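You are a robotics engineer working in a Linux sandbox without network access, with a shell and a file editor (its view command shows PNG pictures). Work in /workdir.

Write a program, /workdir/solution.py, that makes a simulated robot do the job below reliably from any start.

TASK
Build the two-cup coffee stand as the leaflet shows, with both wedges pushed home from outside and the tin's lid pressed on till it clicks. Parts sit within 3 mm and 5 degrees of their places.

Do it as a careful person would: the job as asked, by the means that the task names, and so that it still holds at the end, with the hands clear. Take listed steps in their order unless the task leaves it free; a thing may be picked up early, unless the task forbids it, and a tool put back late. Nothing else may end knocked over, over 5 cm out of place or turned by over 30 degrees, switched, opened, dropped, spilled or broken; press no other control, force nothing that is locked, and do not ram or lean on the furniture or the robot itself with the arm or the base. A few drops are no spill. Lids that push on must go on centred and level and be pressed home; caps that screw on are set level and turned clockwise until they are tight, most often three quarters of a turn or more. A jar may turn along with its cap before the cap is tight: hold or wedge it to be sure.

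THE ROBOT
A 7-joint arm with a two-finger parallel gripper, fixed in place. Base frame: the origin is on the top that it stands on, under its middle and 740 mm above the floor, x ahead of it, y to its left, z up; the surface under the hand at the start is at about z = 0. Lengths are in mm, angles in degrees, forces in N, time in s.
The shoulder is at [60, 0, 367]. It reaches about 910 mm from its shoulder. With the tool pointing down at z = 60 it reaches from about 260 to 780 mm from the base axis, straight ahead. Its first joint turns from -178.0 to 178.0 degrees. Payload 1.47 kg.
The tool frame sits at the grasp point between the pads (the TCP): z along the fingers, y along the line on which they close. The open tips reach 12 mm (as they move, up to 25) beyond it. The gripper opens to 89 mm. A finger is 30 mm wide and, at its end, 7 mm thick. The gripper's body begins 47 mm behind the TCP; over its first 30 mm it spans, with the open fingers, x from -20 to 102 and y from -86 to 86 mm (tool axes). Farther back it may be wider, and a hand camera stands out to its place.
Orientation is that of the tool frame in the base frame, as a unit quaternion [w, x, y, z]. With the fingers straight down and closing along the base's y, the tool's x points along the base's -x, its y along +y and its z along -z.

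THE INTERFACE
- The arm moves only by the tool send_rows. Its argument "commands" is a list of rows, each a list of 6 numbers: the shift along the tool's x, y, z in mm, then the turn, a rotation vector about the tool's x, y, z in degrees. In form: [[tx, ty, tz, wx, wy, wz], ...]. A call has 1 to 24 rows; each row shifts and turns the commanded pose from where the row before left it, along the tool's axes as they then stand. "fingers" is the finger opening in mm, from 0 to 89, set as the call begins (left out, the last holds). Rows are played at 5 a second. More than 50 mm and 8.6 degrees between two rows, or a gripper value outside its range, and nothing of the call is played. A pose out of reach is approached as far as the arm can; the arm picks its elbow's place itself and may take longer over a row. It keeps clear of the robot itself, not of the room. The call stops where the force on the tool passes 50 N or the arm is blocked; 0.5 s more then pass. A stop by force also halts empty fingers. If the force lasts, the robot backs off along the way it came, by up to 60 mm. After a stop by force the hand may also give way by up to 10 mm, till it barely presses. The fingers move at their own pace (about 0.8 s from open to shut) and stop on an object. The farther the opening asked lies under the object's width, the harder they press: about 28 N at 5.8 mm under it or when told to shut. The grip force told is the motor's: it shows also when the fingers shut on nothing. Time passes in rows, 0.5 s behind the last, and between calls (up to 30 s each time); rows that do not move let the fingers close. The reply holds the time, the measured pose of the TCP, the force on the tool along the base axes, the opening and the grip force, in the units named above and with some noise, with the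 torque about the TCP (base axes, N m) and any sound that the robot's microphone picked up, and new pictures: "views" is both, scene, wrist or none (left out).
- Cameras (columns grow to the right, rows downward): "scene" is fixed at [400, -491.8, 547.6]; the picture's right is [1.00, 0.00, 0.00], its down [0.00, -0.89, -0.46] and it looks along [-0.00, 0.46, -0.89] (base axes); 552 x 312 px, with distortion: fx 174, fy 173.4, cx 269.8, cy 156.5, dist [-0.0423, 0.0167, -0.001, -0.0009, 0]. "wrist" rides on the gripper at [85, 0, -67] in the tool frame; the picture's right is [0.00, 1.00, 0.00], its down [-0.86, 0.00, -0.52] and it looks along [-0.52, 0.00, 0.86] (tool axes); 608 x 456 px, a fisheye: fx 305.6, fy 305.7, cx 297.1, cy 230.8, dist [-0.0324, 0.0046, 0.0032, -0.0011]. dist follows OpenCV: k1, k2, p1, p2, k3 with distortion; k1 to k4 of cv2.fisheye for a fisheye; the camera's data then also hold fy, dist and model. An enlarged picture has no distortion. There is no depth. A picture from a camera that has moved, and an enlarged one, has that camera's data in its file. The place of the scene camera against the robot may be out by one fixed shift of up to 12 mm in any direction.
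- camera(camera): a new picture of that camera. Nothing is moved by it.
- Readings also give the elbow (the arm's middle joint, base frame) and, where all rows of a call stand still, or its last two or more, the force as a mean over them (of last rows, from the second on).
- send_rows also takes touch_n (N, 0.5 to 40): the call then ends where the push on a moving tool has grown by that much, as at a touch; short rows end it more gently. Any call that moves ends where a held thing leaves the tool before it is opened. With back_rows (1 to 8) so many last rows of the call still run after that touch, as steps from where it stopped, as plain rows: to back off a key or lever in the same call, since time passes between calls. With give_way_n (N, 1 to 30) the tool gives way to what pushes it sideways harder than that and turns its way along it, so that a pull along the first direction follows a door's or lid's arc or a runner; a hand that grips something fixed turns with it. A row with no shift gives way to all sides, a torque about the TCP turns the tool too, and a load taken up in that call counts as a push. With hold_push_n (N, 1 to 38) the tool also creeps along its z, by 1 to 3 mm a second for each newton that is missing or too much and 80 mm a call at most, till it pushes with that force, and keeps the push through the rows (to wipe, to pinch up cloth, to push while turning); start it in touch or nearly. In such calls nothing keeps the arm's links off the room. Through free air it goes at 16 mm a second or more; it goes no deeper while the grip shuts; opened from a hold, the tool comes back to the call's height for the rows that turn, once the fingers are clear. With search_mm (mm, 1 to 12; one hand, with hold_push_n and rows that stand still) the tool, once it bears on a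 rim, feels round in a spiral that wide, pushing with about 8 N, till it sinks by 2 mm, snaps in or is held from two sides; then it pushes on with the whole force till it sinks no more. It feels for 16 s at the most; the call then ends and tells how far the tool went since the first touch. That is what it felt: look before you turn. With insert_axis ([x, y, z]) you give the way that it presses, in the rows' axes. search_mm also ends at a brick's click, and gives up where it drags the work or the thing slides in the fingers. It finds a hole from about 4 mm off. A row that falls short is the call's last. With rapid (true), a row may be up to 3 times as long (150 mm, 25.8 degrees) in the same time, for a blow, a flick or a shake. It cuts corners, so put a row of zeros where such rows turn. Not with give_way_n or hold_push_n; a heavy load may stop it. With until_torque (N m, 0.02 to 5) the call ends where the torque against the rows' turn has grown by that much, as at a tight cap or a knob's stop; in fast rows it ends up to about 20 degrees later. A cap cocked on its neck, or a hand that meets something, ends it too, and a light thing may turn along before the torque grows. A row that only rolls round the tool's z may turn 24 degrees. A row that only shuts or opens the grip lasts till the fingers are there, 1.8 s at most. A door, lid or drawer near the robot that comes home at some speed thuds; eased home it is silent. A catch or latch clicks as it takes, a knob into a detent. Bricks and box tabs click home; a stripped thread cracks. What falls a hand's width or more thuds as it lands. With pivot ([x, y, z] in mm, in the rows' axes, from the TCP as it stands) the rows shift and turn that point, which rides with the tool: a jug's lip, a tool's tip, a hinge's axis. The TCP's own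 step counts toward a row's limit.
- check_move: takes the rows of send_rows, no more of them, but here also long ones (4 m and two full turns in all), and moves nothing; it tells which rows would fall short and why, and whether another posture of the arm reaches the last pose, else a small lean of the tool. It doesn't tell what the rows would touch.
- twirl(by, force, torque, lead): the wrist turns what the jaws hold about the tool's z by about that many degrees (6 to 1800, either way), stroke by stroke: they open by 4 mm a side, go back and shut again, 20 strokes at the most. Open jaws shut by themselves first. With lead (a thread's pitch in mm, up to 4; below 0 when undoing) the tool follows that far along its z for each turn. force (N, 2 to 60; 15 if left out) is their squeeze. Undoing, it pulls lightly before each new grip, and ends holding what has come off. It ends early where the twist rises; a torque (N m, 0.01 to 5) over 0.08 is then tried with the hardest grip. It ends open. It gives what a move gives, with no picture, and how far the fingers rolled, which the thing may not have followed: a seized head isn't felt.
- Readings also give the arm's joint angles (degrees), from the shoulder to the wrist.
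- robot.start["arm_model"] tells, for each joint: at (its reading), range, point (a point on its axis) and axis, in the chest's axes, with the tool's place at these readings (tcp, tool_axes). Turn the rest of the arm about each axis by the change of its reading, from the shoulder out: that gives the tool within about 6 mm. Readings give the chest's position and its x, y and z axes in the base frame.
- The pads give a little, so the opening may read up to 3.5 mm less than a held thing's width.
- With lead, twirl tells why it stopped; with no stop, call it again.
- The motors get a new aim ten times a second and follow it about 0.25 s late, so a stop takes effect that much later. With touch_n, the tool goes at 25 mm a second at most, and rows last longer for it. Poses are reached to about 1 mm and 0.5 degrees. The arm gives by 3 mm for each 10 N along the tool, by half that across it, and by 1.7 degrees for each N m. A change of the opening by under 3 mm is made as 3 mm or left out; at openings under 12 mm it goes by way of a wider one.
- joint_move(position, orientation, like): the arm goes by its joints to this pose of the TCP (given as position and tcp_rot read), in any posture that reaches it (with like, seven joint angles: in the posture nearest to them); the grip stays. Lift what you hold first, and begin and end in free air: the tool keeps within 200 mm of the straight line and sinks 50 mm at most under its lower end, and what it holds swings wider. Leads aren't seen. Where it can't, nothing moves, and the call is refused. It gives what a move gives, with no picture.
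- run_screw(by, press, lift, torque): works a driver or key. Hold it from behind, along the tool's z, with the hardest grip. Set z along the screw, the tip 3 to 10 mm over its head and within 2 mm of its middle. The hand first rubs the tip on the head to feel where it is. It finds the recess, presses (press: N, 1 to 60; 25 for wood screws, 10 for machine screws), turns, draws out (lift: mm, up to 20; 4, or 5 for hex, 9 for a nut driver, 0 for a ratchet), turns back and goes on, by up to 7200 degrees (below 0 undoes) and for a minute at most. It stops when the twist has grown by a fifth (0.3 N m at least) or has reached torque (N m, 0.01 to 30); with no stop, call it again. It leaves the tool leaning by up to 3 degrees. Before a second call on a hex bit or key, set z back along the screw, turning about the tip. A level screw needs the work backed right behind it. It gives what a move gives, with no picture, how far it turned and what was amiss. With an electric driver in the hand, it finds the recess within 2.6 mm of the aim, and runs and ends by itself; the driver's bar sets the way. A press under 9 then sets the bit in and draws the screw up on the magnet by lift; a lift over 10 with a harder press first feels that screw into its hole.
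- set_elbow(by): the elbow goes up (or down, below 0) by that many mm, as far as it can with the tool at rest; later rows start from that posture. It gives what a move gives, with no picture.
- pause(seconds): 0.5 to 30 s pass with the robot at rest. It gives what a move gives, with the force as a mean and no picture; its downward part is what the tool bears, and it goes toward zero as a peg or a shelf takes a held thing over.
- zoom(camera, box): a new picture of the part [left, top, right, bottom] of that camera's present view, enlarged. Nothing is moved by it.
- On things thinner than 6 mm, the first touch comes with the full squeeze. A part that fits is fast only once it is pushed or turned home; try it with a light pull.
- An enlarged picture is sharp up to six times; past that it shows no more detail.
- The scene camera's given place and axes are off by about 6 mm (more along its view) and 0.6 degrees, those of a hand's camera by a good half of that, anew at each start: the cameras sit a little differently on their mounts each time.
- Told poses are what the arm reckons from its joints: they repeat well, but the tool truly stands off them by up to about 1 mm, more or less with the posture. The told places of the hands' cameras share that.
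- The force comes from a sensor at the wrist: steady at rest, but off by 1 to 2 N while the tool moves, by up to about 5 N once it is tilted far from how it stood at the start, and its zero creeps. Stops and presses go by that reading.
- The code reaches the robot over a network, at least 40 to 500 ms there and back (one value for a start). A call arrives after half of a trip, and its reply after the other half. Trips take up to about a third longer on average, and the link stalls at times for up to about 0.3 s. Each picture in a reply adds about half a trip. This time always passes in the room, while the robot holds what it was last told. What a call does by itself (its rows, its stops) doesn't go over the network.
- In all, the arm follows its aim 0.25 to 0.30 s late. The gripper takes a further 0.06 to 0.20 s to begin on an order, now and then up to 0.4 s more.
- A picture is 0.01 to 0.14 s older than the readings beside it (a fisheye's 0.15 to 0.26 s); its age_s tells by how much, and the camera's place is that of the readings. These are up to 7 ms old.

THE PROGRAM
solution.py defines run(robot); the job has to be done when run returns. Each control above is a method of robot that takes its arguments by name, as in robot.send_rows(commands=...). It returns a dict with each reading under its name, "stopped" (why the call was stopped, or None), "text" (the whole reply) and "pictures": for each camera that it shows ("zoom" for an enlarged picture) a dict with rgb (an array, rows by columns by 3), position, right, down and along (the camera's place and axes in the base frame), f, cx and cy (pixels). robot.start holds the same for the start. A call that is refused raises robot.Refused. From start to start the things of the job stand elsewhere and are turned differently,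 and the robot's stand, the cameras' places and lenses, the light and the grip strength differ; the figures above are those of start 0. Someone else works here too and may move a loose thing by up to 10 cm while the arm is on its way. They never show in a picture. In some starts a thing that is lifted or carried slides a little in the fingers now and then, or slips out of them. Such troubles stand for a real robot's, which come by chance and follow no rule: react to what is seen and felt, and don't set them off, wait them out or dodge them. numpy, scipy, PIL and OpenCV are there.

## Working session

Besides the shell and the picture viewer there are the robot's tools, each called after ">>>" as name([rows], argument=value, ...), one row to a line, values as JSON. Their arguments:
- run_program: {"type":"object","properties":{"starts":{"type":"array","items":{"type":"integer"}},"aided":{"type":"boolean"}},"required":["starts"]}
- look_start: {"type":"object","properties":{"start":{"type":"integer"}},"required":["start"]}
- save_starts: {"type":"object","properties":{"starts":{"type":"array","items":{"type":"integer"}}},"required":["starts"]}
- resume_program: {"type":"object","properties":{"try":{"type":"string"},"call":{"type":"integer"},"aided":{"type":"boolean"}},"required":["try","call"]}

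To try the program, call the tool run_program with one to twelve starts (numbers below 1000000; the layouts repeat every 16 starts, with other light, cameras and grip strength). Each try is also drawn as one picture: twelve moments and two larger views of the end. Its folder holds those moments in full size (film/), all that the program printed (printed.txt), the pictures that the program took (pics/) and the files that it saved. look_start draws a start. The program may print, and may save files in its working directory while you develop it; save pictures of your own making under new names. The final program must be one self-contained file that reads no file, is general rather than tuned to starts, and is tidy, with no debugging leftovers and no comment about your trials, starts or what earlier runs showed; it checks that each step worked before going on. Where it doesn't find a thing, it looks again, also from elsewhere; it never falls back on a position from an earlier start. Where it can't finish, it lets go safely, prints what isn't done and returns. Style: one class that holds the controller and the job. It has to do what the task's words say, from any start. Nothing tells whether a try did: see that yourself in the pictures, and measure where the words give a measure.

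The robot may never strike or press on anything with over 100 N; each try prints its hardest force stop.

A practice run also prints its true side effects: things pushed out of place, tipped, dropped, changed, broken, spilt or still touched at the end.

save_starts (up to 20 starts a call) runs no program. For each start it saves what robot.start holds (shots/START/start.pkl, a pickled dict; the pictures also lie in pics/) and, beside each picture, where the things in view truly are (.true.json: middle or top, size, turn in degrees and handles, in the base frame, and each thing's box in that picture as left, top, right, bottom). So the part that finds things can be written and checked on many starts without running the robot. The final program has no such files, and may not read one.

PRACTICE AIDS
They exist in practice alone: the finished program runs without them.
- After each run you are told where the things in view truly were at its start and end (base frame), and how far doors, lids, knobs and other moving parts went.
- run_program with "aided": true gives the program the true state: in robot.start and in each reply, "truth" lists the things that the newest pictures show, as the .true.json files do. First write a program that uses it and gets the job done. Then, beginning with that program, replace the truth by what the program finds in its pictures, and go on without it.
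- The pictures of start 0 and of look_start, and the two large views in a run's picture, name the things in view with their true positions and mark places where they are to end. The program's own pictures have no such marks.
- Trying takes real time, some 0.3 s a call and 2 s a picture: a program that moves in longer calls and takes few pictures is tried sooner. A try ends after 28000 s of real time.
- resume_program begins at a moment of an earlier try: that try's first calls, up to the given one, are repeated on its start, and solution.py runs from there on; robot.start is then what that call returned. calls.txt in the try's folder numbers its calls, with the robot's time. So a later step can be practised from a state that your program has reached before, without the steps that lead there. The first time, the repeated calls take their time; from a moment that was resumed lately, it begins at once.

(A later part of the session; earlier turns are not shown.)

```bash
cd /workdir && ls && wc -l src/* && cat mk.sh && cat src/a_geometry.py
```

```text
__pycache__
basic.py
bench1.py
bench2.py
bench3.py
ed.py
eng.py
ikk.py
kin.py
log.sh
m1.py
m2.py
m3.py
m4.py
m5.py
m6.py
m7.py
m8.py
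m9.py
mk.sh
off2.py
offline.py
pics
runs
sheet.py
shots
solution.py
src
st.py
start0
tmp
tools.py
   458 src/a_geometry.py
   149 src/b2_colour.py
   119 src/b_vision.py
   461 src/c_class.py
   498 src/d_job.py
   107 src/dev.py
    56 src/dev_aided.py
    21 src/dev_collect.py
    82 src/dev_run.py
    30 src/dev_x1.py
    29 src/dev_x2.py
    17 src/dev_x3.py
    17 src/dev_x4.py
     4 src/z_run.py
  2048 total
#!/bin/bash
# usage: mk.sh 'RESUME=None;STOP=99;...' [files]
cd /workdir/src
{ cat a_geometry.py b_vision.py b2_colour.py c_class.py d_job.py; echo; echo "RESUME=None;STOP=99;VERBOSE=0;SAVE=1;LAYOUT=0;WATCH=None;DROPS={}"; echo "$1"
python - "$1" <<'P'
import sys,pickle,numpy as np
RESUME=None; exec(sys.argv[1])
if RESUME:
    print('STATE =',open(f'/workdir/runs/{RESUME[0]}/state{RESUME[1]}.pkl','rb').read())
    w=pickle.load(open('/workdir/shots/0/start.pkl','rb'))['pictures']['wrist']
    print('LENS =',{k:np.array(v).tolist() for k,v in w.items() if k!='rgb'})
P
cat dev.py ${2:-dev_run.py}; } > ../solution.py
python -m py_compile ../solution.py
"""Builds the two-cup coffee stand.

Every part is found by its colour, then measured by fitting its edges to enlarged pictures of the wrist camera,
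which is first calibrated on the stand's base. A part is measured again in the hand, felt into its seat, and
checked in a last picture. Lengths are in mm, angles in degrees; poses are 4 x 4 matrices in the base frame.
"""
from functools import lru_cache
from types import SimpleNamespace as Record

import cv2
import numpy as np
from numpy.linalg import inv, norm
from scipy.ndimage import gaussian_filter1d
from scipy.optimize import minimize
from scipy.spatial import ConvexHull
from scipy.spatial.transform import Rotation


# ---------------------------------------------------------------- poses

def pose(x=0, y=0, z=0, yaw=0, pitch=0, roll=0):
    T = np.eye(4)
    T[:3, :3] = Rotation.from_euler("ZYX", [yaw, pitch, roll], degrees=True).as_matrix()
    T[:3, 3] = x, y, z
    return T


def twist(six):
    """The pose made of a shift and a rotation vector."""
    T = np.eye(4)
    T[:3, :3] = Rotation.from_rotvec(six[3:], degrees=True).as_matrix()
    T[:3, 3] = six[:3]
    return T


def untwist(T):
    return np.r_[T[:3, 3], Rotation.from_matrix(T[:3, :3]).as_rotvec(degrees=True)]


def apply(T, points):
    return np.asarray(points, float) @ T[:3, :3].T + T[:3, 3]


def shifted(T, by):
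    T = T.copy()
    T[:3, 3] += by
    return T


def raised(T, by):
    return shifted(T, [0, 0, by])


def between(A, B, share):
    return A @ twist(share * untwist(inv(A) @ B))


def turned(T, frame, angle):
    """The pose, turned about the z axis of a frame."""
    return frame @ pose(yaw=angle) @ inv(frame) @ T


def yaw_of(T):
    return np.degrees(np.arctan2(T[1, 0], T[0, 0]))


def tilt_of(T):
    return np.degrees(np.arccos(np.clip(T[2, 2], -1, 1)))


def wrap(angle):
    return (angle + 180) % 360 - 180


def unit(vectors):
    return vectors / (norm(vectors, axis=-1, keepdims=True) + 1e-12)


def pointing_down(yaw, lean=0):
    """The tool's attitude: camera towards yaw + 180, wrist leaning towards the camera's side."""
    return pose(yaw=yaw, pitch=-lean) @ np.diag([-1., 1., -1., 1.])


def rows_along(start, goal, pace):
    """The rows of send_rows for a straight move."""
    step = untwist(inv(start) @ goal)
    count = int(max(1, np.ceil(norm(step[:3]) / pace), np.ceil(norm(step[3:]) / 8)))
    stops = [between(start, goal, i / count) for i in range(count + 1)]
    return [untwist(inv(a) @ b).tolist() for a, b in zip(stops, stops[1:])]


# ---------------------------------------------------------------- shapes

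def ring(radius, z, x=0, y=0, sides=48):
    angles = np.arange(sides) * 2 * np.pi / sides
    return np.c_[x + radius * np.cos(angles), y + radius * np.sin(angles), np.full(sides, z)]


def lathe(*profile, sides=48):
    return np.vstack([ring(radius, z, sides=sides) for radius, z in profile])


def rect(x0, x1, y0, y1, z, chamfer=0):
    c = chamfer
    corners = [(x0 + c, y0), (x1 - c, y0), (x1, y0 + c), (x1, y1 - c), (x1 - c, y1), (x0 + c, y1), (x0, y1 - c),
               (x0, y0 + c)]
    return np.array([(x, y, z) for x, y in corners[::1 if chamfer else 2]], float)


def box(x0, x1, y0, y1, z0, z1, chamfer=0):
    return np.vstack([rect(x0, x1, y0, y1, z0, chamfer), rect(x0, x1, y0, y1, z1, chamfer)])


def prism(profile, half_width):
    return np.array([(x, side * half_width, z) for x, z in profile for side in (-1, 1)], float)


def depth_outside(points, planes):
    return (points @ planes[:, :3].T + planes[:, 3]).max(axis=1)


def solid(pieces, rims=(), step=1.5):
    """A shape of convex pieces and rims of holes, with points along its edges and the faces that meet there."""
    edges, planes = [], []
    for owner, corners in enumerate(pieces):
        hull = ConvexHull(corners)
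        planes.append(np.unique(hull.equations.round(4), axis=0))
        normals = hull.equations[:, :3]
        for face, (triangle, neighbours) in enumerate(zip(hull.simplices, hull.neighbors)):
            for opposite, other in enumerate(neighbours):
                if other > face and normals[face] @ normals[other] < 0.9999:
                    a, b = corners[np.delete(triangle, opposite)]
                    edges.append([*a, *b, *normals[face], *normals[other], owner])
    for rim in rims:
        up = unit(np.cross(rim[0] - rim.mean(0), rim[1] - rim.mean(0)))
        edges += [[*a, *b, *up, *unit(np.cross(up, b - a)), -1] for a, b in zip(rim, np.roll(rim, -1, 0))]
    edges = np.array(edges)
    counts = np.maximum(1, np.round(norm(edges[:, 3:6] - edges[:, :3], axis=1) / step)).astype(int)
    share = np.concatenate([(np.arange(n) + 0.5) / n for n in counts])[:, None]
    edges = np.repeat(edges, counts, axis=0)
    points = edges[:, :3] * (1 - share) + edges[:, 3:6] * share
    keep = np.ones(len(points), bool)
    for owner, piece in enumerate(planes):
        keep &= np.isin(edges[:, 12], (owner, -1)) | (depth_outside(points, piece) > 0.2)
    edges, corners = edges[keep], np.vstack(pieces)
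    middle = (corners.min(0) + corners.max(0)) / 2
    centre = np.average([piece.mean(0) for piece in pieces], axis=0, weights=[ConvexHull(piece).volume for piece in pieces])
    return Record(points=points[keep], along=unit(edges[:, 3:6] - edges[:, :3]), face=edges[:, 6:9],
                  other_face=edges[:, 9:12], rim=edges[:, 12] < 0, planes=planes, pieces=pieces, corners=corners,
                  middle=middle, radius=norm(corners - middle, axis=1).max(), centre=centre)


def lowest(shape, T):
    return apply(T, shape.corners)[:, 2].min()


def highest(shape, T):
    return apply(T, shape.corners)[:, 2].max()


def grounded(shape, T):
    """The pose with the same attitude in which the shape stands on the floor, its middle over the origin."""
    return shifted(T, -np.r_[apply(T, shape.middle)[:2], lowest(shape, T)])


def apart(shape, A, B):
    """How far the shape's middle goes from one pose to the other."""
    return norm(apply(A, shape.middle) - apply(B, shape.middle))


def hidden(points, eye, planes, margin):
    """Which points the convex piece, grown by margin, hides from the eye."""
    slope = (eye - points) @ planes[:, :3].T
    cut = (margin - points @ planes[:, :3].T - planes[:, 3]) / np.where(np.abs(slope) < 1e-9, 1e-9, slope)
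    return np.where(slope < 0, cut, 0).max(1).clip(min=0) < np.where(slope >= 0, cut, 1).min(1).clip(max=1)


def gap(shape_a, A, shape_b, B, enough):
    """About how far two shapes are apart, up to enough."""
    least = enough
    if norm(apply(A, shape_a.middle) - apply(B, shape_b.middle)) > shape_a.radius + shape_b.radius + enough:
        return least
    for one, other, T in ((shape_a, shape_b, inv(B) @ A), (shape_b, shape_a, inv(A) @ B)):
        points = apply(T, one.points[::1 + len(one.points) // 700])
        for corners, planes in zip(other.pieces, other.planes):
            near = points[((points > corners.min(0) - least) & (points < corners.max(0) + least)).all(1)]
            if len(near):
                least = min(least, depth_outside(near, planes).min())
    return least


def tip_reach(opening):
    """How far the finger tips stand beyond the TCP."""
    return 55 * np.sqrt(1 - (0.645 - (89 - opening) / 110) ** 2) - 29.6


@lru_cache(None)
def hand_shape(opening, with_camera=True):
    tip, y = tip_reach(opening), opening / 2
    linkage = [(y + 2, tip - 42), (y + 16, tip - 42), (y + 43, tip - 72), (y + 43, tip - 86), (30, -95), (20, -55)]
    finger = [box(-15, 15, y, y + 7, tip - 42, tip), box(-9, 9, y + 7, y + 12.5, tip - 45, tip - 10),
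              prism(linkage, 13)[:, [1, 0, 2]]]
    pieces = finger + [piece * [1, -1, 1] for piece in finger]
    pieces.append(np.vstack([rect(-23, 23, -51, 51, -49), rect(-36, 36, -54, 54, -150), rect(-38, 38, -38, 38, -170)]))
    if with_camera:
        pieces += [prism([(36, -135), (36, -115), (72, -78), (92, -62), (104, -72), (112, -95), (90, -108)], 16),
                   box(-62, -33, -22, 22, -128, -84), lathe((46, -170), (46, -295), sides=12)]
    return solid(pieces, step=5)


def fingertips_shape():
    """The tips of the wide open fingers, exact enough to calibrate the camera on."""
    finger = [box(-14, 14, 44.9, 47, -24, 10.7), box(-15, 15, 47, 52.7, -24, 11.2), box(-9, 9, 52.7, 57.5, -24, 1.5)]
    shape = solid(finger + [piece * [1, -1, 1] for piece in finger], step=0.7)
    x, y, z = np.abs(shape.points[:, 0]), np.abs(shape.points[:, 1]), shape.points[:, 2]
    keep = (x > 10) & (y > 52.6) & (z > 3) | (y > 47.1) & (z > 11.1) | (y < 45) & ((z > 10.6) | (shape.points[:, 0] < 0) & (z > -18))
    for name in ("points", "along", "face", "other_face", "rim"):
        setattr(shape, name, getattr(shape, name)[keep])
    return shape


# The parts' own axes are those they have on the stand: x to its back, z up.
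def base_shape():
    rims = [ring(36.5, 0, -18, y) for y in (-10, 80)] + [rect(4.4, 39.6, y - 9.6, y + 9.6, 0) for y in (-65, 135)]
    return solid([box(-67.5, 67.5, -165, 165, -25, 0, 8)], rims + [ring(28.2, 0, -24, -126), ring(5.8, 0, 40, -126, 24)])


def board_shape():
    rims = [ring(26.5, 14, -15.5, y) for y in (-45, 45)] + [rect(1, 30, y - 9.6, y + 9.6, 14) for y in (-100, 100)]
    return solid([box(-57.5, 57.5, -130, 130, 0, 14, 7)], rims + [rect(35, 42, -20.5, 20.5, 14)])


def upright_shape():
    pieces = [box(-17, 17, -9, 9, -16, 0), prism([(-29, 0), (-29, 23), (-17, 51.5), (29, 51.5), (29, 0)], 9),
              box(-17, 29, -9, 9, 51.5, 107), prism([(-17, 107), (-29, 137), (-29, 161.5), (11.5, 161.5), (11.5, 107)], 9),
              box(11.5, 20.6, -9, 9, 107, 133.4), box(20.6, 29, -9, 9, 107, 161.5),
              np.vstack([box(-23, 5, -9, 9, 161.5, 199), rect(-20.5, 2.5, -6.5, 6.5, 203)])]
    hole = np.array([(-14.6, 9, 174.3), (-14.6, 9, 189.3), (-3.6, 9, 189.3), (-3.6, 9, 174.3)])
    return solid(pieces, [hole, hole[::-1] * [1, -1, 1]])


def crest_shape():
    arc = [(45 * np.cos(a), 7.4 + 39.7 * np.sin(a)) for a in np.linspace(0, np.pi, 15)]
    return solid([prism([(-45, 0), (45, 0)] + arc, 3)[:, [1, 0, 2]], box(-3, 3, -20, 20, -12, 0)])


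def cup_shape():
    handle = [apply(pose(-27 - 19 * np.sin(a), 0, 33 + 17 * np.cos(a), pitch=90 - np.degrees(a)), ring(2.9, 0, sides=12))
              for a in np.linspace(0.1, np.pi - 0.1, 13)]
    return solid([lathe((27.5, 0), (28, 58)), np.vstack(handle)], [ring(24.9, 58)])


def sock_shape():
    handle = np.vstack([ring(r, x, 9, 0, 16) for r, x in ((4, -40), (6, -43), (6, -77), (4, -80))])[:, [2, 1, 0]]
    bag = lathe((21.6, 0), (18.7, -30), (16, -55), (11.3, -77), (4.4, -91), sides=24)
    return solid([lathe((27, 0), (27, 3.4), (24.8, 4.5)), handle, bag], [ring(19.4, 4.5)])


SHAPES = {
    "base": base_shape(),
    "dish": solid([lathe((34, 0), (35, 15))], [ring(31.9, 15)]),
    "cup": cup_shape(),
    "tin": solid([lathe((27, 0), (27, 62))], [ring(23.9, 62)]),
    "scoop": solid([lathe((3.5, 0), (5, 2.5), (5, 81), sides=24),
                    lathe((17, -5), (15, 5), (8, 11), (0.5, 12), sides=32)[:, [2, 1, 0]] + [0, 0, 98]]),
    "lid": solid([lathe((28, 6), (28, 10.2)), lathe((8, 10.2), (10.1, 26.2), (3, 28), sides=24),
                  lathe((23, 0), (23.5, 6))]),
    "upright": upright_shape(),
    "rail": solid([box(-4, 4, -126, 126, 20, 48), box(-4, 4, -90.5, 90.5, 0, 20), box(-4, 4, 109.5, 126, 0, 20),
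                   box(-4, 4, -126, -109.5, 0, 20)]),
    "board": board_shape(),
    "wedge": solid([box(-15.8, -0.2, -6.8, 6.8, 0.2, 23.8),
                    np.vstack([prism([(-1, 0), (-1, 12.8), (29.1, 0), (29.1, 9.6)], 5.1), prism([(36.2, 0), (36.2, 7.1)], 3)])],
                   step=1),
    "crest": crest_shape(),
    "collar": solid([lathe((30, 12), (30, 21)), lathe((24.7, 0), (26, 12))], [ring(22.9, 21), ring(22.9, 0)[::-1]]),
    "sock": sock_shape(),
    "parts rack": solid([box(-20, 100, -140, 140, -12, 10)], step=5),
    "sock rack": solid([box(-34, 34, -100, 100, -12, 0), box(-34, 34, -100, -84, -110, -12),
                        box(-34, 34, 84, 100, -110, -12)], step=5),
    "robot": solid([box(-142, 152, -142, 232, 62, 112), box(-110, 110, -100, 190, 0, 62),
                    lathe((70, 112), (70, 430), sides=16) + [60, 0, 0]], step=8),
    "leaflet and wall": solid([prism([(130, -12), (250, 310), (330, 310), (330, -12)], 225) - [0, 80, 0],
                               box(315, 330, -1100, 400, -12, 800)], step=20),
}
FINGERTIPS = fingertips_shape()
ROUND = ("dish", "tin", "lid", "collar")
LOOSE = ("board", "lid", "tin", "cup", "cup", "dish", "dish", "collar", "collar", "wedge", "wedge")
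TURNS = {**dict.fromkeys(ROUND, (0,)), **dict.fromkeys(("cup", "sock"), (0, 4, -4, 8, -8)), "wedge": (0, 8, -8, 16, -16),
         "board": (0, 1.5, -1.5, 3, -3)}
BASE_TOP = 27.8
SHOULDER = np.array([60., 0., 367.])

# The points of the table over which the camera looks for things.
SCAN = [(270, y) for y in (150, -100, -350, -600)]

# The racks and what they hold, seen from the rack.
RACKS = {
    "full parts rack": [("parts rack", pose()), ("rail", pose()), ("scoop", pose(70, -112, -7)),
                        ("crest", pose(70, -40, 12.5)), ("upright", pose(65, 35, 10.5)), ("upright", pose(65, 100, 10.5))],
    "full sock rack": [("sock rack", pose()), ("sock", pose(y=-43)), ("sock", pose(y=43))],
}
SHAPES.update({rack: solid([apply(T, piece) for kind, T in held for piece in SHAPES[kind].pieces])
               for rack, held in RACKS.items()})

# Each part's kind and its place, seen from the middle of the base's top, in the leaflet's order.
STEPS = [
    ("dish", pose(-18, 80, -3.3)), ("dish", pose(-18, -10, -3.3)),
    ("cup", pose(-18, 80, -0.2)), ("cup", pose(-18, -10, -0.2)),
    ("tin", pose(-24, -126, -8)),
    ("scoop", pose(40, -126, -18)), ("lid", pose(-24, -126, 48)),
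    ("upright", pose(22, -65, 0)), ("upright", pose(22, 135, 0)),
    ("rail", pose(38, 35, 113.5)),
    ("board", pose(-2.5, 35, 161.5)),
    ("wedge", pose(12.9, 144, 175.5, -90)), ("wedge", pose(12.9, -74, 175.5, 90)),
    ("crest", pose(36, 35, 175.5)),
    ("collar", pose(-18, 80, 163.5)), ("collar", pose(-18, -10, 163.5)),
    ("sock", pose(-18, 80, 184.5)), ("sock", pose(-18, -10, 184.5)),
]

# What each kind goes into, if not the base.
HOLDERS = {"cup": "dish", "lid": "tin", "wedge": "upright", "crest": "board", "collar": "board", "sock": "collar"}
WITH_PLAY = ("cup", "sock")

# The turns with which a kind fits its seat. One that fell may go in askew first, to be taken anew from there.
SPINS = {**dict.fromkeys((*ROUND, "scoop"), range(0, 360, 30)), **dict.fromkeys(("upright", "rail", "crest"), (0, 180)),
         "sock": (0, 20, -20, 40, -40)}
FRONTED = ("scoop", "upright", "sock")

# How a kind goes in: from what height over its seat, below what height nothing can catch it any more, the height of
# its leading end in its own axes, the push that sends it home, and how far the hand may lean then.
FITS = {kind: Record(**dict(zip(("depth", "inside", "lead", "push", "lean"), values))) for kind, values in {
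    "dish": (3.5, 1.8, 0, 4, 8),
    "cup": (12, 5, 0, 4, 33),
    "tin": (8, 5, 0, 8, 33),
    "scoop": (18, 14, 0, 6, 68),
    "lid": (6, 4.5, 0, 38, 8),
    "upright": (16, 11, -16, 10, 68),
    "rail": (48, 22, 10, 10, 68),
    "board": (42, 30, 0, 10, 8),
    "wedge": (2, 0, 0, 3, 8),
    "crest": (12, 8, -12, 10, 68),
    "collar": (12, 2.5, 0, 10, 8),
    "sock": (92, 10, 0, 4, 68),
}.items()}
SEARCH = [(0, 0), (0, 0)] + [spot[:2] for radius, sides in ((0.8, 6), (1.6, 10)) for spot in ring(radius, 0, sides=sides)]


# ---------------------------------------------------------------- grips

AROUND = range(0, 360, 15)
SKEWS = (0, 20, -20)
LEANS = (0, -12, 12, -22, 22, -30, 30, -38, 38, -46, 46, -54, -62)


def pinches(point, width, depths, yaws, cost=0, leans=LEANS, skews=(0,), about=pose(), drop=0):
    """Ways to pinch a part at a point where it is so wide, with the finger tips so far past that point.

    The yaws turn round the z axis of about. A skew pinch closes aslant, and turns the part by so much. Where the
    fingers reach below a flange, the part has to drop the last bit into its seat.
    """
    return [Record(frame=pose(*point) @ about @ pose(yaw=yaw + skew), width=width, depth=depth, lean=lean, drop=drop,
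                   aligned=pose(*point, skew) @ inv(pose(*point)),
                   cost=cost + abs(lean) / 3 + 8 * shallow + 4 * rank * (len(yaws) == 2) + 2 * abs(skew))
            for rank, yaw in enumerate(yaws) for shallow, depth in enumerate(depths) for lean in leans for skew in skews]


PINCHES = {
    "dish": pinches((0, 0, 13), 70, (8.7,), AROUND),
    "cup": pinches((0, 0, 42), 56, (12,), (0, 180)) + pinches((0, 0, 42), 56, (12,), AROUND, 30),
    "tin": pinches((0, 0, 44), 54, (12,), AROUND),
    "scoop": pinches((3.1, 0, 97), 16, (19,), (90, -90)) + pinches((0, 0, 46), 10, (8, 4), AROUND, 30),
    "lid": pinches((0, 0, 22), 20, (10,), AROUND) + pinches((0, 0, 8), 56, (8,), AROUND, 50),
    "upright": (pinches((-9, 0, 185), 18, (15,), (180, 0)) + pinches((-9, 0, 180), 28, (12,), (90, -90), 30)
                + pinches((6, 0, 85), 46, (12,), (90, -90), 25)),
    "rail": pinches((0, 30, 38), 8, (16,), (-90,)) + pinches((0, -30, 38), 8, (16,), (90,)),
    "board": (pinches((-15.5, 0, 8), 46, (6,), (180, 0), leans=(0,))
              + [pinch for x, z, lean in ((6, 9.5, 25), (9, 11, 35), (10.5, 12.5, 45)) for side in (-1, 1)
                 for pinch in pinches((-15.5 + side * x, 0, z), 46, (0,), (90 - 90 * side,), 2 * side + 2, (lean,))]),
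    "wedge": (pinches((-8, 0, 14), 14, (11.5,), (180, 0), skews=SKEWS) + pinches((-8, 0, 25), 16, (10.5, 6), (90, -90), 12, skews=SKEWS)
              + [pinch for x in (-17, 1) for pinch in pinches((x, 0, 18), 14, (8,), (180, 0), 14, skews=SKEWS)]
              + [pinch for x in (19, 28) for pinch in pinches((x, 0, 7), 10, (5,), (180, 0), 16, skews=SKEWS)]),
    "crest": (pinches((0, 0, 30), 6, (16, 4), (90, -90)) + pinches((0, 0, 26), 83, (4,), (0, 180), 30)
              + pinches((0, 0, 17.5), 59, (4,), (0, 180), 20, about=pose(roll=90))),
    "collar": pinches((0, 0, 17), 60, (10, 4), AROUND, drop=6),
    "sock": (pinches((-60, 0, 9), 12, (19, 9), (180, 0)) + pinches((-58, 0, 9), 12, (8,), AROUND, 20, about=pose(pitch=90))
             + pinches((0, 0, 2), 54, (6,), AROUND, 30, drop=18)),
}


def grips_for(kind, T):
    """The ways to hold a part that lies at T, each as deep as the surface under it allows; the best first.

    Those that are not final serve only to fetch it to a better spot, or to set it upright.
    """
    grips, floor = [], max(0, lowest(SHAPES[kind], T))
    for number, pinch in enumerate(PINCHES[kind]):
        frame = T @ pinch.frame
        slant = abs(frame[2, 1])
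        if slant > 0.7:
            continue
        down = unit(frame[2, 1] * frame[:3, 1] - [0, 0, 1])
        frame[:3, :3] = np.c_[np.cross(frame[:3, 1], down), frame[:3, 1], down]
        opening = min(89, pinch.width + (16 if slant < 0.2 else 9))
        height = (frame[2, 3] - floor - 1.5 - max(0, slant - 0.02) * (opening / 2 + 7)) / -down[2]
        sine, cosine = abs(np.sin(np.radians(pinch.lean))), np.cos(np.radians(pinch.lean))
        depth = min(pinch.depth, height / (sine + cosine))
        if slant > 0.1 and depth < 3:
            continue
        aside = np.sign(pinch.lean) * max(0, 15 - (height - depth * cosine) / (sine + 1e-9))
        tool = inv(T) @ frame @ pose(pitch=-pinch.lean) @ pose(-aside, 0, depth - tip_reach(pinch.width - 2))
        final = 180 - tilt_of(tool) < FITS[kind].lean and np.allclose(pinch.aligned, pose())
        grips.append(Record(T=tool, aligned=pinch.aligned, width=pinch.width, opening=opening, lean=pinch.lean, number=number,
                            drop=pinch.drop, final=final, cost=pinch.cost + 30 * (not final) + 40 * slant))
    return sorted(grips, key=lambda grip: grip.cost)


def fits_round(kind, grip):
    """Whether the hand meets the part with its pads only. The board is held inside its holes."""
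    return kind == "board" or gap(hand_shape(grip.width + 3), grip.T, SHAPES[kind], grip.aligned, 1) > 0.3


def way_down(shape, T, grip):
    """How to let go of a part, turned about its pinch, so that it comes to rest as upright as it can; and the cost."""
    if tilt_of(T) < 10:
        return grounded(shape, pose(yaw=yaw_of(T))), 0
    poses = [grounded(shape, T @ grip.T @ pose(pitch=turn) @ inv(grip.T)) for turn in range(0, 360, 5)]
    heights, count = [apply(at, shape.centre)[2] for at in poses], len(poses)

    def settled(i):
        lower = min(i % count, (i - 1) % count, (i + 1) % count, key=heights.__getitem__)
        return lower if lower == i else settled(lower)

    options = []
    for i, at in enumerate(poses):
        hand, lean = hand_shape(grip.width), 180 - tilt_of(at @ grip.T)
        drop = max(0, 1.5 - lowest(hand, at @ grip.T), 10 - apply(at @ grip.T, hand.pieces[-3])[:, 2].min())
        tilt = max(tilt_of(poses[settled(i + slack)]) for slack in (-2, 0, 2))
        if lean < 66:
            options.append((tilt + drop + abs(wrap(5 * (i - settled(i)))) / 4 + lean / 10, i, drop))
    cost, i, drop = min(options)
    return raised(poses[i], drop), cost


@lru_cache(None)
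def rests(kind):
    """The attitudes in which a kind can lie on a level surface."""
    shape, found = SHAPES[kind], []
    hull = ConvexHull(shape.corners).equations
    heights = -(hull[:, :3] @ shape.centre + hull[:, 3])
    for height, down in sorted(zip(heights, hull[:, :3]), key=lambda pair: pair[0]):
        foot = shape.centre + height * down
        if kind in ROUND:
            down = np.array([norm(down[:2]), 0, down[2]])
        if depth_outside(foot[None], hull)[0] < 0.2 and all(down @ other < 0.93 for other in found):
            found.append(down)
    return [grounded(shape, twist(np.r_[0, 0, 0, Rotation.align_vectors([[0, 0, -1]], [down])[0].as_rotvec(degrees=True)]))
            for down in found]
```

```bash
cd /workdir && cat src/b_vision.py src/b2_colour.py
```

```text
# ---------------------------------------------------------------- pictures

def camera_pose(picture):
    T = np.eye(4)
    T[:3, :3] = Rotation.from_matrix(np.c_[picture["right"], picture["down"], picture["along"]]).as_matrix()
    T[:3, 3] = picture["position"]
    return T


def project(lens, camera, points):
    """The pixels of points, through the fisheye or in an enlarged picture."""
    local = (np.asarray(points, float) - camera[:3, 3]) @ camera[:3, :3]
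    flat, depth = local[..., :2], local[..., 2:]
    if lens.get("model") == "fisheye":
        angle = np.arctan2(norm(flat, axis=-1, keepdims=True), depth)
        flat = unit(flat) * angle * np.polyval([*lens["dist"][::-1], 1], angle ** 2)
    else:
        flat = flat / np.maximum(depth, 1)
    return flat * [lens["f"], lens.get("fy", lens["f"])] + [lens["cx"], lens["cy"]]


def inside(view, pixels, border=5):
    return ((pixels > border) & (pixels < np.array(view.rgb.shape[1::-1]) - 1 - border)).all(-1)


def sample(image, pixels):
    pixels = pixels.astype(np.float32)
    return cv2.remap(image, pixels[..., 0], pixels[..., 1], cv2.INTER_LINEAR, borderMode=cv2.BORDER_REPLICATE)


def outline(shape, T, view, blockers):
    """The edge points of a shape that the view shows, and the directions across and along the edges."""
    eye = apply(inv(T), view.camera[:3, 3])
    sight = unit(eye - shape.points)
    facing, other = (sight * shape.face).sum(1), (sight * shape.other_face).sum(1)
    crease = (facing > 0) & (other > 0) & ((shape.face * shape.other_face).sum(1) < 0.6)
    across = np.cross(shape.along, sight)
    seen = np.flatnonzero(np.where(shape.rim, facing > 0.05, (facing * other < 0) | crease)
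                          & (norm(across, axis=1) > 0.2) & (apply(T, shape.points)[:, 2] > -0.5)
                          & inside(view, project(view.lens, view.camera, apply(T, shape.points))))
    for planes in shape.planes:
        seen = seen[~hidden(shape.points[seen], eye, planes, -0.15)]
    for blocker, B, margin in blockers:
        points, eye = apply(inv(B) @ T, shape.points[seen]), apply(inv(B), view.camera[:3, 3])
        near = np.flatnonzero(norm(np.cross(unit(points - eye), blocker.middle - eye), axis=1) < blocker.radius + margin)
        covered = np.zeros(len(seen), bool)
        for planes in blocker.planes if len(near) else ():
            covered[near] |= hidden(points[near], eye, planes, margin)
        seen = seen[~covered]
    return shape.points[seen], unit(across[seen]), shape.along[seen]


def levers(points, across, frame):
    """How far each edge point goes across its edge, for a unit of each of a frame's six ways to move."""
    return np.hstack([across @ frame[:3, :3], np.radians(np.cross(points - frame[:3, 3], across)) @ frame[:3, :3]])


def edge_offsets(view, points, across, along, doubt):
    """How far across each edge point the likeliest edge of the picture lies, and how strong that is."""
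    step = 0.1
    offsets = np.arange(-2.5 * doubt - 0.5, 2.5 * doubt + 0.51, step)
    lines = points[:, None] + offsets[:, None] * across[:, None]
    colours = np.mean([sample(view.log, project(view.lens, view.camera, lines + side * along[:, None]))
                       for side in (-0.5, 0, 0.5)], axis=0)
    blur = max(0.12, 0.7 * np.median(norm(points - view.camera[:3, 3], axis=1)) / view.lens["f"]) / step
    slope = gaussian_filter1d(colours, blur, axis=1, order=1) * blur * 2.5
    light = slope.mean(2)
    strength = np.sqrt(light ** 2 + 3 * ((slope - light[..., None]) ** 2).sum(2))
    middle = strength[:, 1:-1]
    peak = (middle > strength[:, :-2]) & (middle >= strength[:, 2:]) & (middle > 0.025)
    score = peak * middle / (middle + 0.1) * np.exp(-0.5 * (offsets[1:-1] / doubt) ** 2)
    best = score.argmax(1) + 1
    before, top, after = (strength[np.arange(len(best)), best + i] for i in (-1, 0, 1))
    between_steps = np.clip(0.5 * (before - after) / (before - 2 * top + after - 1e-9), -0.5, 0.5)
    return offsets[best] + step * between_steps, top * peak.any(1)


def evenly(slopes):
    """Weights for edge points, so that the few which alone pin a way to move count for more."""
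    leverage = (slopes @ inv(slopes.T @ slopes + 0.1 * np.eye(slopes.shape[1])) * slopes).sum(1)
    return 0.5 / len(slopes) + 0.5 * leverage / leverage.sum()


def edge_maps(view, pixel_size, colour=None):
    """For eight directions, how clear an edge runs across it near each pixel; and the maps' scale.

    With a colour, the edges that border on it count most.
    """
    scale = min(1.0, pixel_size / 0.5)
    image = cv2.GaussianBlur(cv2.resize(view.log, None, fx=scale, fy=scale, interpolation=cv2.INTER_AREA), (0, 0), 0.8)
    light = image.mean(2, keepdims=True)
    image = np.dstack([light, 1.7 * (image - light)])
    dx, dy = cv2.Sobel(image, -1, 1, 0) / 3, cv2.Sobel(image, -1, 0, 1) / 3
    slopes = [norm(np.float32(np.cos(a)) * dx + np.float32(np.sin(a)) * dy, axis=2) for a in np.arange(8) * np.pi / 8]
    maps, weight = [], 1
    if colour:
        tint = cv2.resize(colour_maps(view.rgb)[colour], image.shape[1::-1], interpolation=cv2.INTER_AREA)
        weight = 0.3 + 0.7 * cv2.dilate(tint, np.ones((5, 5)))
    for i in range(8):
        strength = np.maximum(slopes[i] - slopes[(i + 4) % 8] - 0.015, 0)
        maps.append(cv2.GaussianBlur(cv2.dilate(weight * strength / (strength + 0.07), np.ones((3, 3))), (0, 0), 1))
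    return np.array(maps), scale


def edge_scores(shape, T, view, blockers, maps, scale, frame, shifts):
    """How clearly the edge maps of a view show a shape, for each of its shifts in frame's xy plane."""
    points, across, _ = outline(shape, T, view, blockers)
    if len(points) < 25:
        return np.zeros(len(shifts))
    every = 1 + len(points) // 150
    points, across = apply(T, points[::every]), across[::every] @ T[:3, :3].T
    pixels = project(view.lens, view.camera, points)
    normal, by_x, by_y = (project(view.lens, view.camera, points + way) - pixels for way in (across, *frame[:3, :2].T))
    direction = np.round(np.arctan2(normal[:, 1], normal[:, 0]) * 8 / np.pi).astype(int) % 8
    moved = (pixels + 0.5 + shifts[:, None, :1] * by_x + shifts[:, None, 1:] * by_y) * scale
    u, v = np.moveaxis(np.clip(moved, 0, np.array(maps.shape[:0:-1]) - 1).astype(int), -1, 0)
    return maps[direction, v, u] @ evenly(across @ frame[:3, :2])


# ---------------------------------------------------------------- colours

def grid(xs, ys, z):
    return np.array([(x, y, z) for x in xs for y in ys], float)


def border(x0, x1, y0, y1, z):
    return np.vstack([grid(np.linspace(x0, x1, 2 + int(x1 - x0) // 10), (y0, y1), z),
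                      grid((x0, x1), np.linspace(y0, y1, 2 + int(y1 - y0) // 10), z)])


def discs(radii, z, middles=((0, 0),)):
    return np.vstack([ring(radius, z, x, y, 24) for radius in radii for x, y in middles])


CELL = 2.5
CELLS = np.stack(np.meshgrid(np.arange(-150, 750, CELL), np.arange(-900, 700, CELL), indexing="ij"), -1)
RESTS_AT = {"base": BASE_TOP, "full parts rack": 12, "full sock rack": 110}
SOCK_HOLES = ((0, -43), (0, 43))
COLOURS = {"dish": "white", "cup": "blue", "tin": "red", "scoop": "yellow", "lid": "yellow", "upright": "red",
           "rail": "green", "board": "red", "wedge": "yellow", "crest": "yellow", "collar": "yellow", "sock": "white"}

# How a kind looks from above: a colour, how much it counts for or against the kind, and level points to test it at.
LOOKS = {
    "base": [("red", 0.5, border(-63, 63, -160, 160, BASE_TOP)), ("red", 0.4, border(-30, 0, -120, 120, BASE_TOP)),
             ("red", -0.8, border(-72, 72, -170, 170, BASE_TOP)),
             ("dark", 0.2, grid((14, 22, 30), (-68, -62, 132, 138), BASE_TOP))],
    "board": [("red", 1, border(-53, 53, -125, 125, 14)), ("red", -0.7, border(-63, 63, -135, 135, 14)),
              ("red", -0.5, discs((10, 20), 14, ((-15.5, -45), (-15.5, 45))))],
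    "dish": [("white", 1, discs((10, 20, 27), 8)), ("white", -1, discs((41,), 8))],
    "cup": [("blue", 0.7, discs((26.5,), 57)), ("blue", 0.4, grid((-35, -40, -45), (0,), 44)),
            ("blue", -0.6, discs((8, 16), 57)), ("blue", -0.3, grid((-39, -45), (-9, 9), 44))],
    "tin": [("red", 1, discs((25.5,), 61)), ("red", -1, discs((8, 16), 61)), ("red", -0.3, discs((34,), 61))],
    "lid": [("yellow", 1, discs((8, 16, 24), 10)), ("yellow", -1, discs((34,), 10))],
    "collar": [("yellow", 1, discs((26.5,), 21)), ("yellow", -1, discs((7, 14), 21)), ("yellow", -0.5, discs((36,), 21))],
    "wedge": [("yellow", 0.6, grid(range(2, 33, 5), (-2, 2), 8)), ("yellow", 0.4, grid((-12, -4), (-4, 4), 21)),
              ("yellow", -1.5, border(-24, 43, -15, 15, 10))],
    "full parts rack": [("green", 0.6, grid((0,), range(-120, 121, 10), 55)),
                        ("green", -0.4, grid((-14, 14), range(-120, 121, 10), 55)),
                        ("green", -0.3, grid((0,), (-140, -134, 134, 140), 55)),
                        ("yellow", 0.3, grid((70,), range(-70, -9, 10), 55)), ("yellow", 0.2, border(15, 95, -135, -5, 21))],
    "full sock rack": [("white", 0.6, discs((23,), 114, SOCK_HOLES)), ("white", -0.6, discs((8, 34), 114, SOCK_HOLES)),
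                       ("yellow", 0.3, border(-30, 30, -95, 95, 110)),
                       ("yellow", 0.2, grid(range(-75, -44, 6), (-43, 43), 119))],
}


def colour_maps(rgb):
    """How much each pixel of a whole picture has of each colour, judged against the table's grey."""
    image = np.log(rgb.astype(np.float32) + 8)
    middle = image[20:300:4, 100:-100:4].reshape(-1, 3)
    greyest = middle[np.ptp(middle, axis=1) - 0.3 * np.minimum(middle[:, 1], 4.6) < -1.05]
    image -= np.median(greyest if len(greyest) else middle, axis=0)
    light = image[..., 1]
    red, blue = image[..., 0] - light, image[..., 2] - light
    hue, strength = np.degrees(np.arctan2(blue, red)), np.hypot(red, blue)

    def rising(value, low, high):
        return np.clip((value - low) / (high - low), 0, 1)

    def tint(middle, width, full):
        return np.exp(-(wrap(hue - middle) / width) ** 4) * rising(strength, 0.4 * full, full)

    return {"red": tint(-12, 25, 0.35), "yellow": tint(-65, 20, 0.3), "blue": tint(110, 40, 0.18),
            "green": tint(-165, 30, 0.3), "dark": rising(-light, 0.9, 1.4),
            "white": tint(-30, 45, 0.045) * rising(light, -0.05, 0.15) * rising(-strength, -0.32, -0.22)}


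def open_pixels(view, things):
    """Where a whole picture shows neither the hand nor one of the things."""
    def paint_out(shape, T):
        for piece in shape.pieces:
            pixels = project(view.lens, view.camera, apply(T, piece))
            cv2.fillConvexPoly(mask, cv2.convexHull(pixels.round().astype(np.int32)), 0)

    mask = np.zeros(view.rgb.shape[:2], np.float32)
    cv2.circle(mask, (round(view.lens["cx"]), round(view.lens["cy"])), round(0.96 * view.lens["f"]), 1, -1)
    paint_out(hand_shape(round(view.width), False), view.tool)
    mask = cv2.erode(mask, np.ones((15, 15)))
    for thing in things:
        paint_out(thing.shape, thing.T)
    return mask


def colour_layer(views, masks, colour, z):
    """How much of a colour the views show at a height over each cell of the table; steep views count most."""
    points, total, weights = np.dstack([CELLS, np.full(CELLS.shape[:2], z)]), 0, 0
    for view, mask in zip(views, masks):
        pixels = project(view.lens, view.camera, points)
        weight = sample(mask, pixels) * inside(view, pixels, 2) * unit(view.camera[:3, 3] - points)[..., 2] ** 6
        total, weights = total + weight * sample(view.colours[colour], pixels), weights + weight
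    return (total / (weights + 0.01)).astype(np.float32)


def likely_poses(kind, views, known):
    """Where whole pictures show the colours of a kind, apart from the known things; the likeliest pose first."""
    masks = [open_pixels(view, known) for view in views]
    looks = [(colour_layer(views, masks, colour, points[0, 2]), weight, points) for colour, weight, points in LOOKS[kind]]
    half = int(max(norm(points[:, :2], axis=1).max() for _, _, points in looks) / CELL) + 1

    def score_map(yaw):
        scores = 0
        for layer, weight, points in looks:
            kernel = np.zeros((2 * half + 1, 2 * half + 1), np.float32)
            cells = np.round(apply(pose(yaw=yaw), points)[:, :2] / CELL).astype(int) + half
            np.add.at(kernel, tuple(cells.T), weight / len(points))
            scores = scores + cv2.filter2D(layer, -1, kernel, borderType=cv2.BORDER_CONSTANT)
        return scores

    def misfit(place):
        T = pose(*(place[:2] - CELLS[0, 0]), yaw=place[2])
        return -sum(weight * sample(layer, apply(T, points)[None, :, 1::-1] / CELL).mean() for layer, weight, points in looks)

    best, yaws = np.zeros((2, *CELLS.shape[:2]))
    for yaw in (0,) if kind in ROUND else range(0, 360, 6 if half > 40 else 12):
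        scores = score_map(yaw)
        yaws[scores > best] = yaw
        best = np.maximum(best, scores)
    for _ in range(4):
        cell = np.unravel_index(best.argmax(), best.shape)
        if best[cell] < 0.45:
            return
        place = np.r_[CELLS[cell], yaws[cell]]
        best[norm(CELLS - place[:2], axis=2) < 0.7 * CELL * half] = 0
        place = minimize(misfit, place, method="Nelder-Mead",
                         options={"initial_simplex": place + 2 * np.eye(4, 3, -1), "xatol": 0.2, "fatol": 1e-3}).x
        yield pose(*place[:2], RESTS_AT.get(kind, 0), place[2])


def patches(kind, views, known):
    """Where whole pictures show a patch of a kind's colour that is no known thing, on the table or on a flat thing."""
    shape, found = SHAPES[kind], []
    height = min(apply(rest, shape.middle)[2] for rest in rests(kind))
    for support in [None] + [thing for thing in known if thing.kind in ("base", "board", "parts rack", "sock rack")]:
        level = highest(support.shape, support.T) if support else 0
        masks = [open_pixels(view, [thing for thing in known if highest(thing.shape, thing.T) > level + 1]) for view in views]
        layer = np.uint8(colour_layer(views, masks, COLOURS[kind], level + height) > 0.4)
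        layer = cv2.morphologyEx(cv2.morphologyEx(layer, cv2.MORPH_OPEN, np.ones((2, 2))), cv2.MORPH_CLOSE, np.ones((5, 5)))
        count, labels = cv2.connectedComponents(layer)
        for label in range(1, count):
            cells = CELLS[labels == label]
            middle, radius = cv2.minEnclosingCircle(cells.astype(np.float32))
            point = np.r_[middle, level]
            borne = not support or depth_outside(apply(inv(support.T), [point - [0, 0, 2]]), support.shape.planes[0]) < 0
            if borne and len(cells) * CELL ** 2 > 4 * shape.radius and 0.3 < radius / shape.radius < 1.6:
                found.append((point, height))
    return found
```

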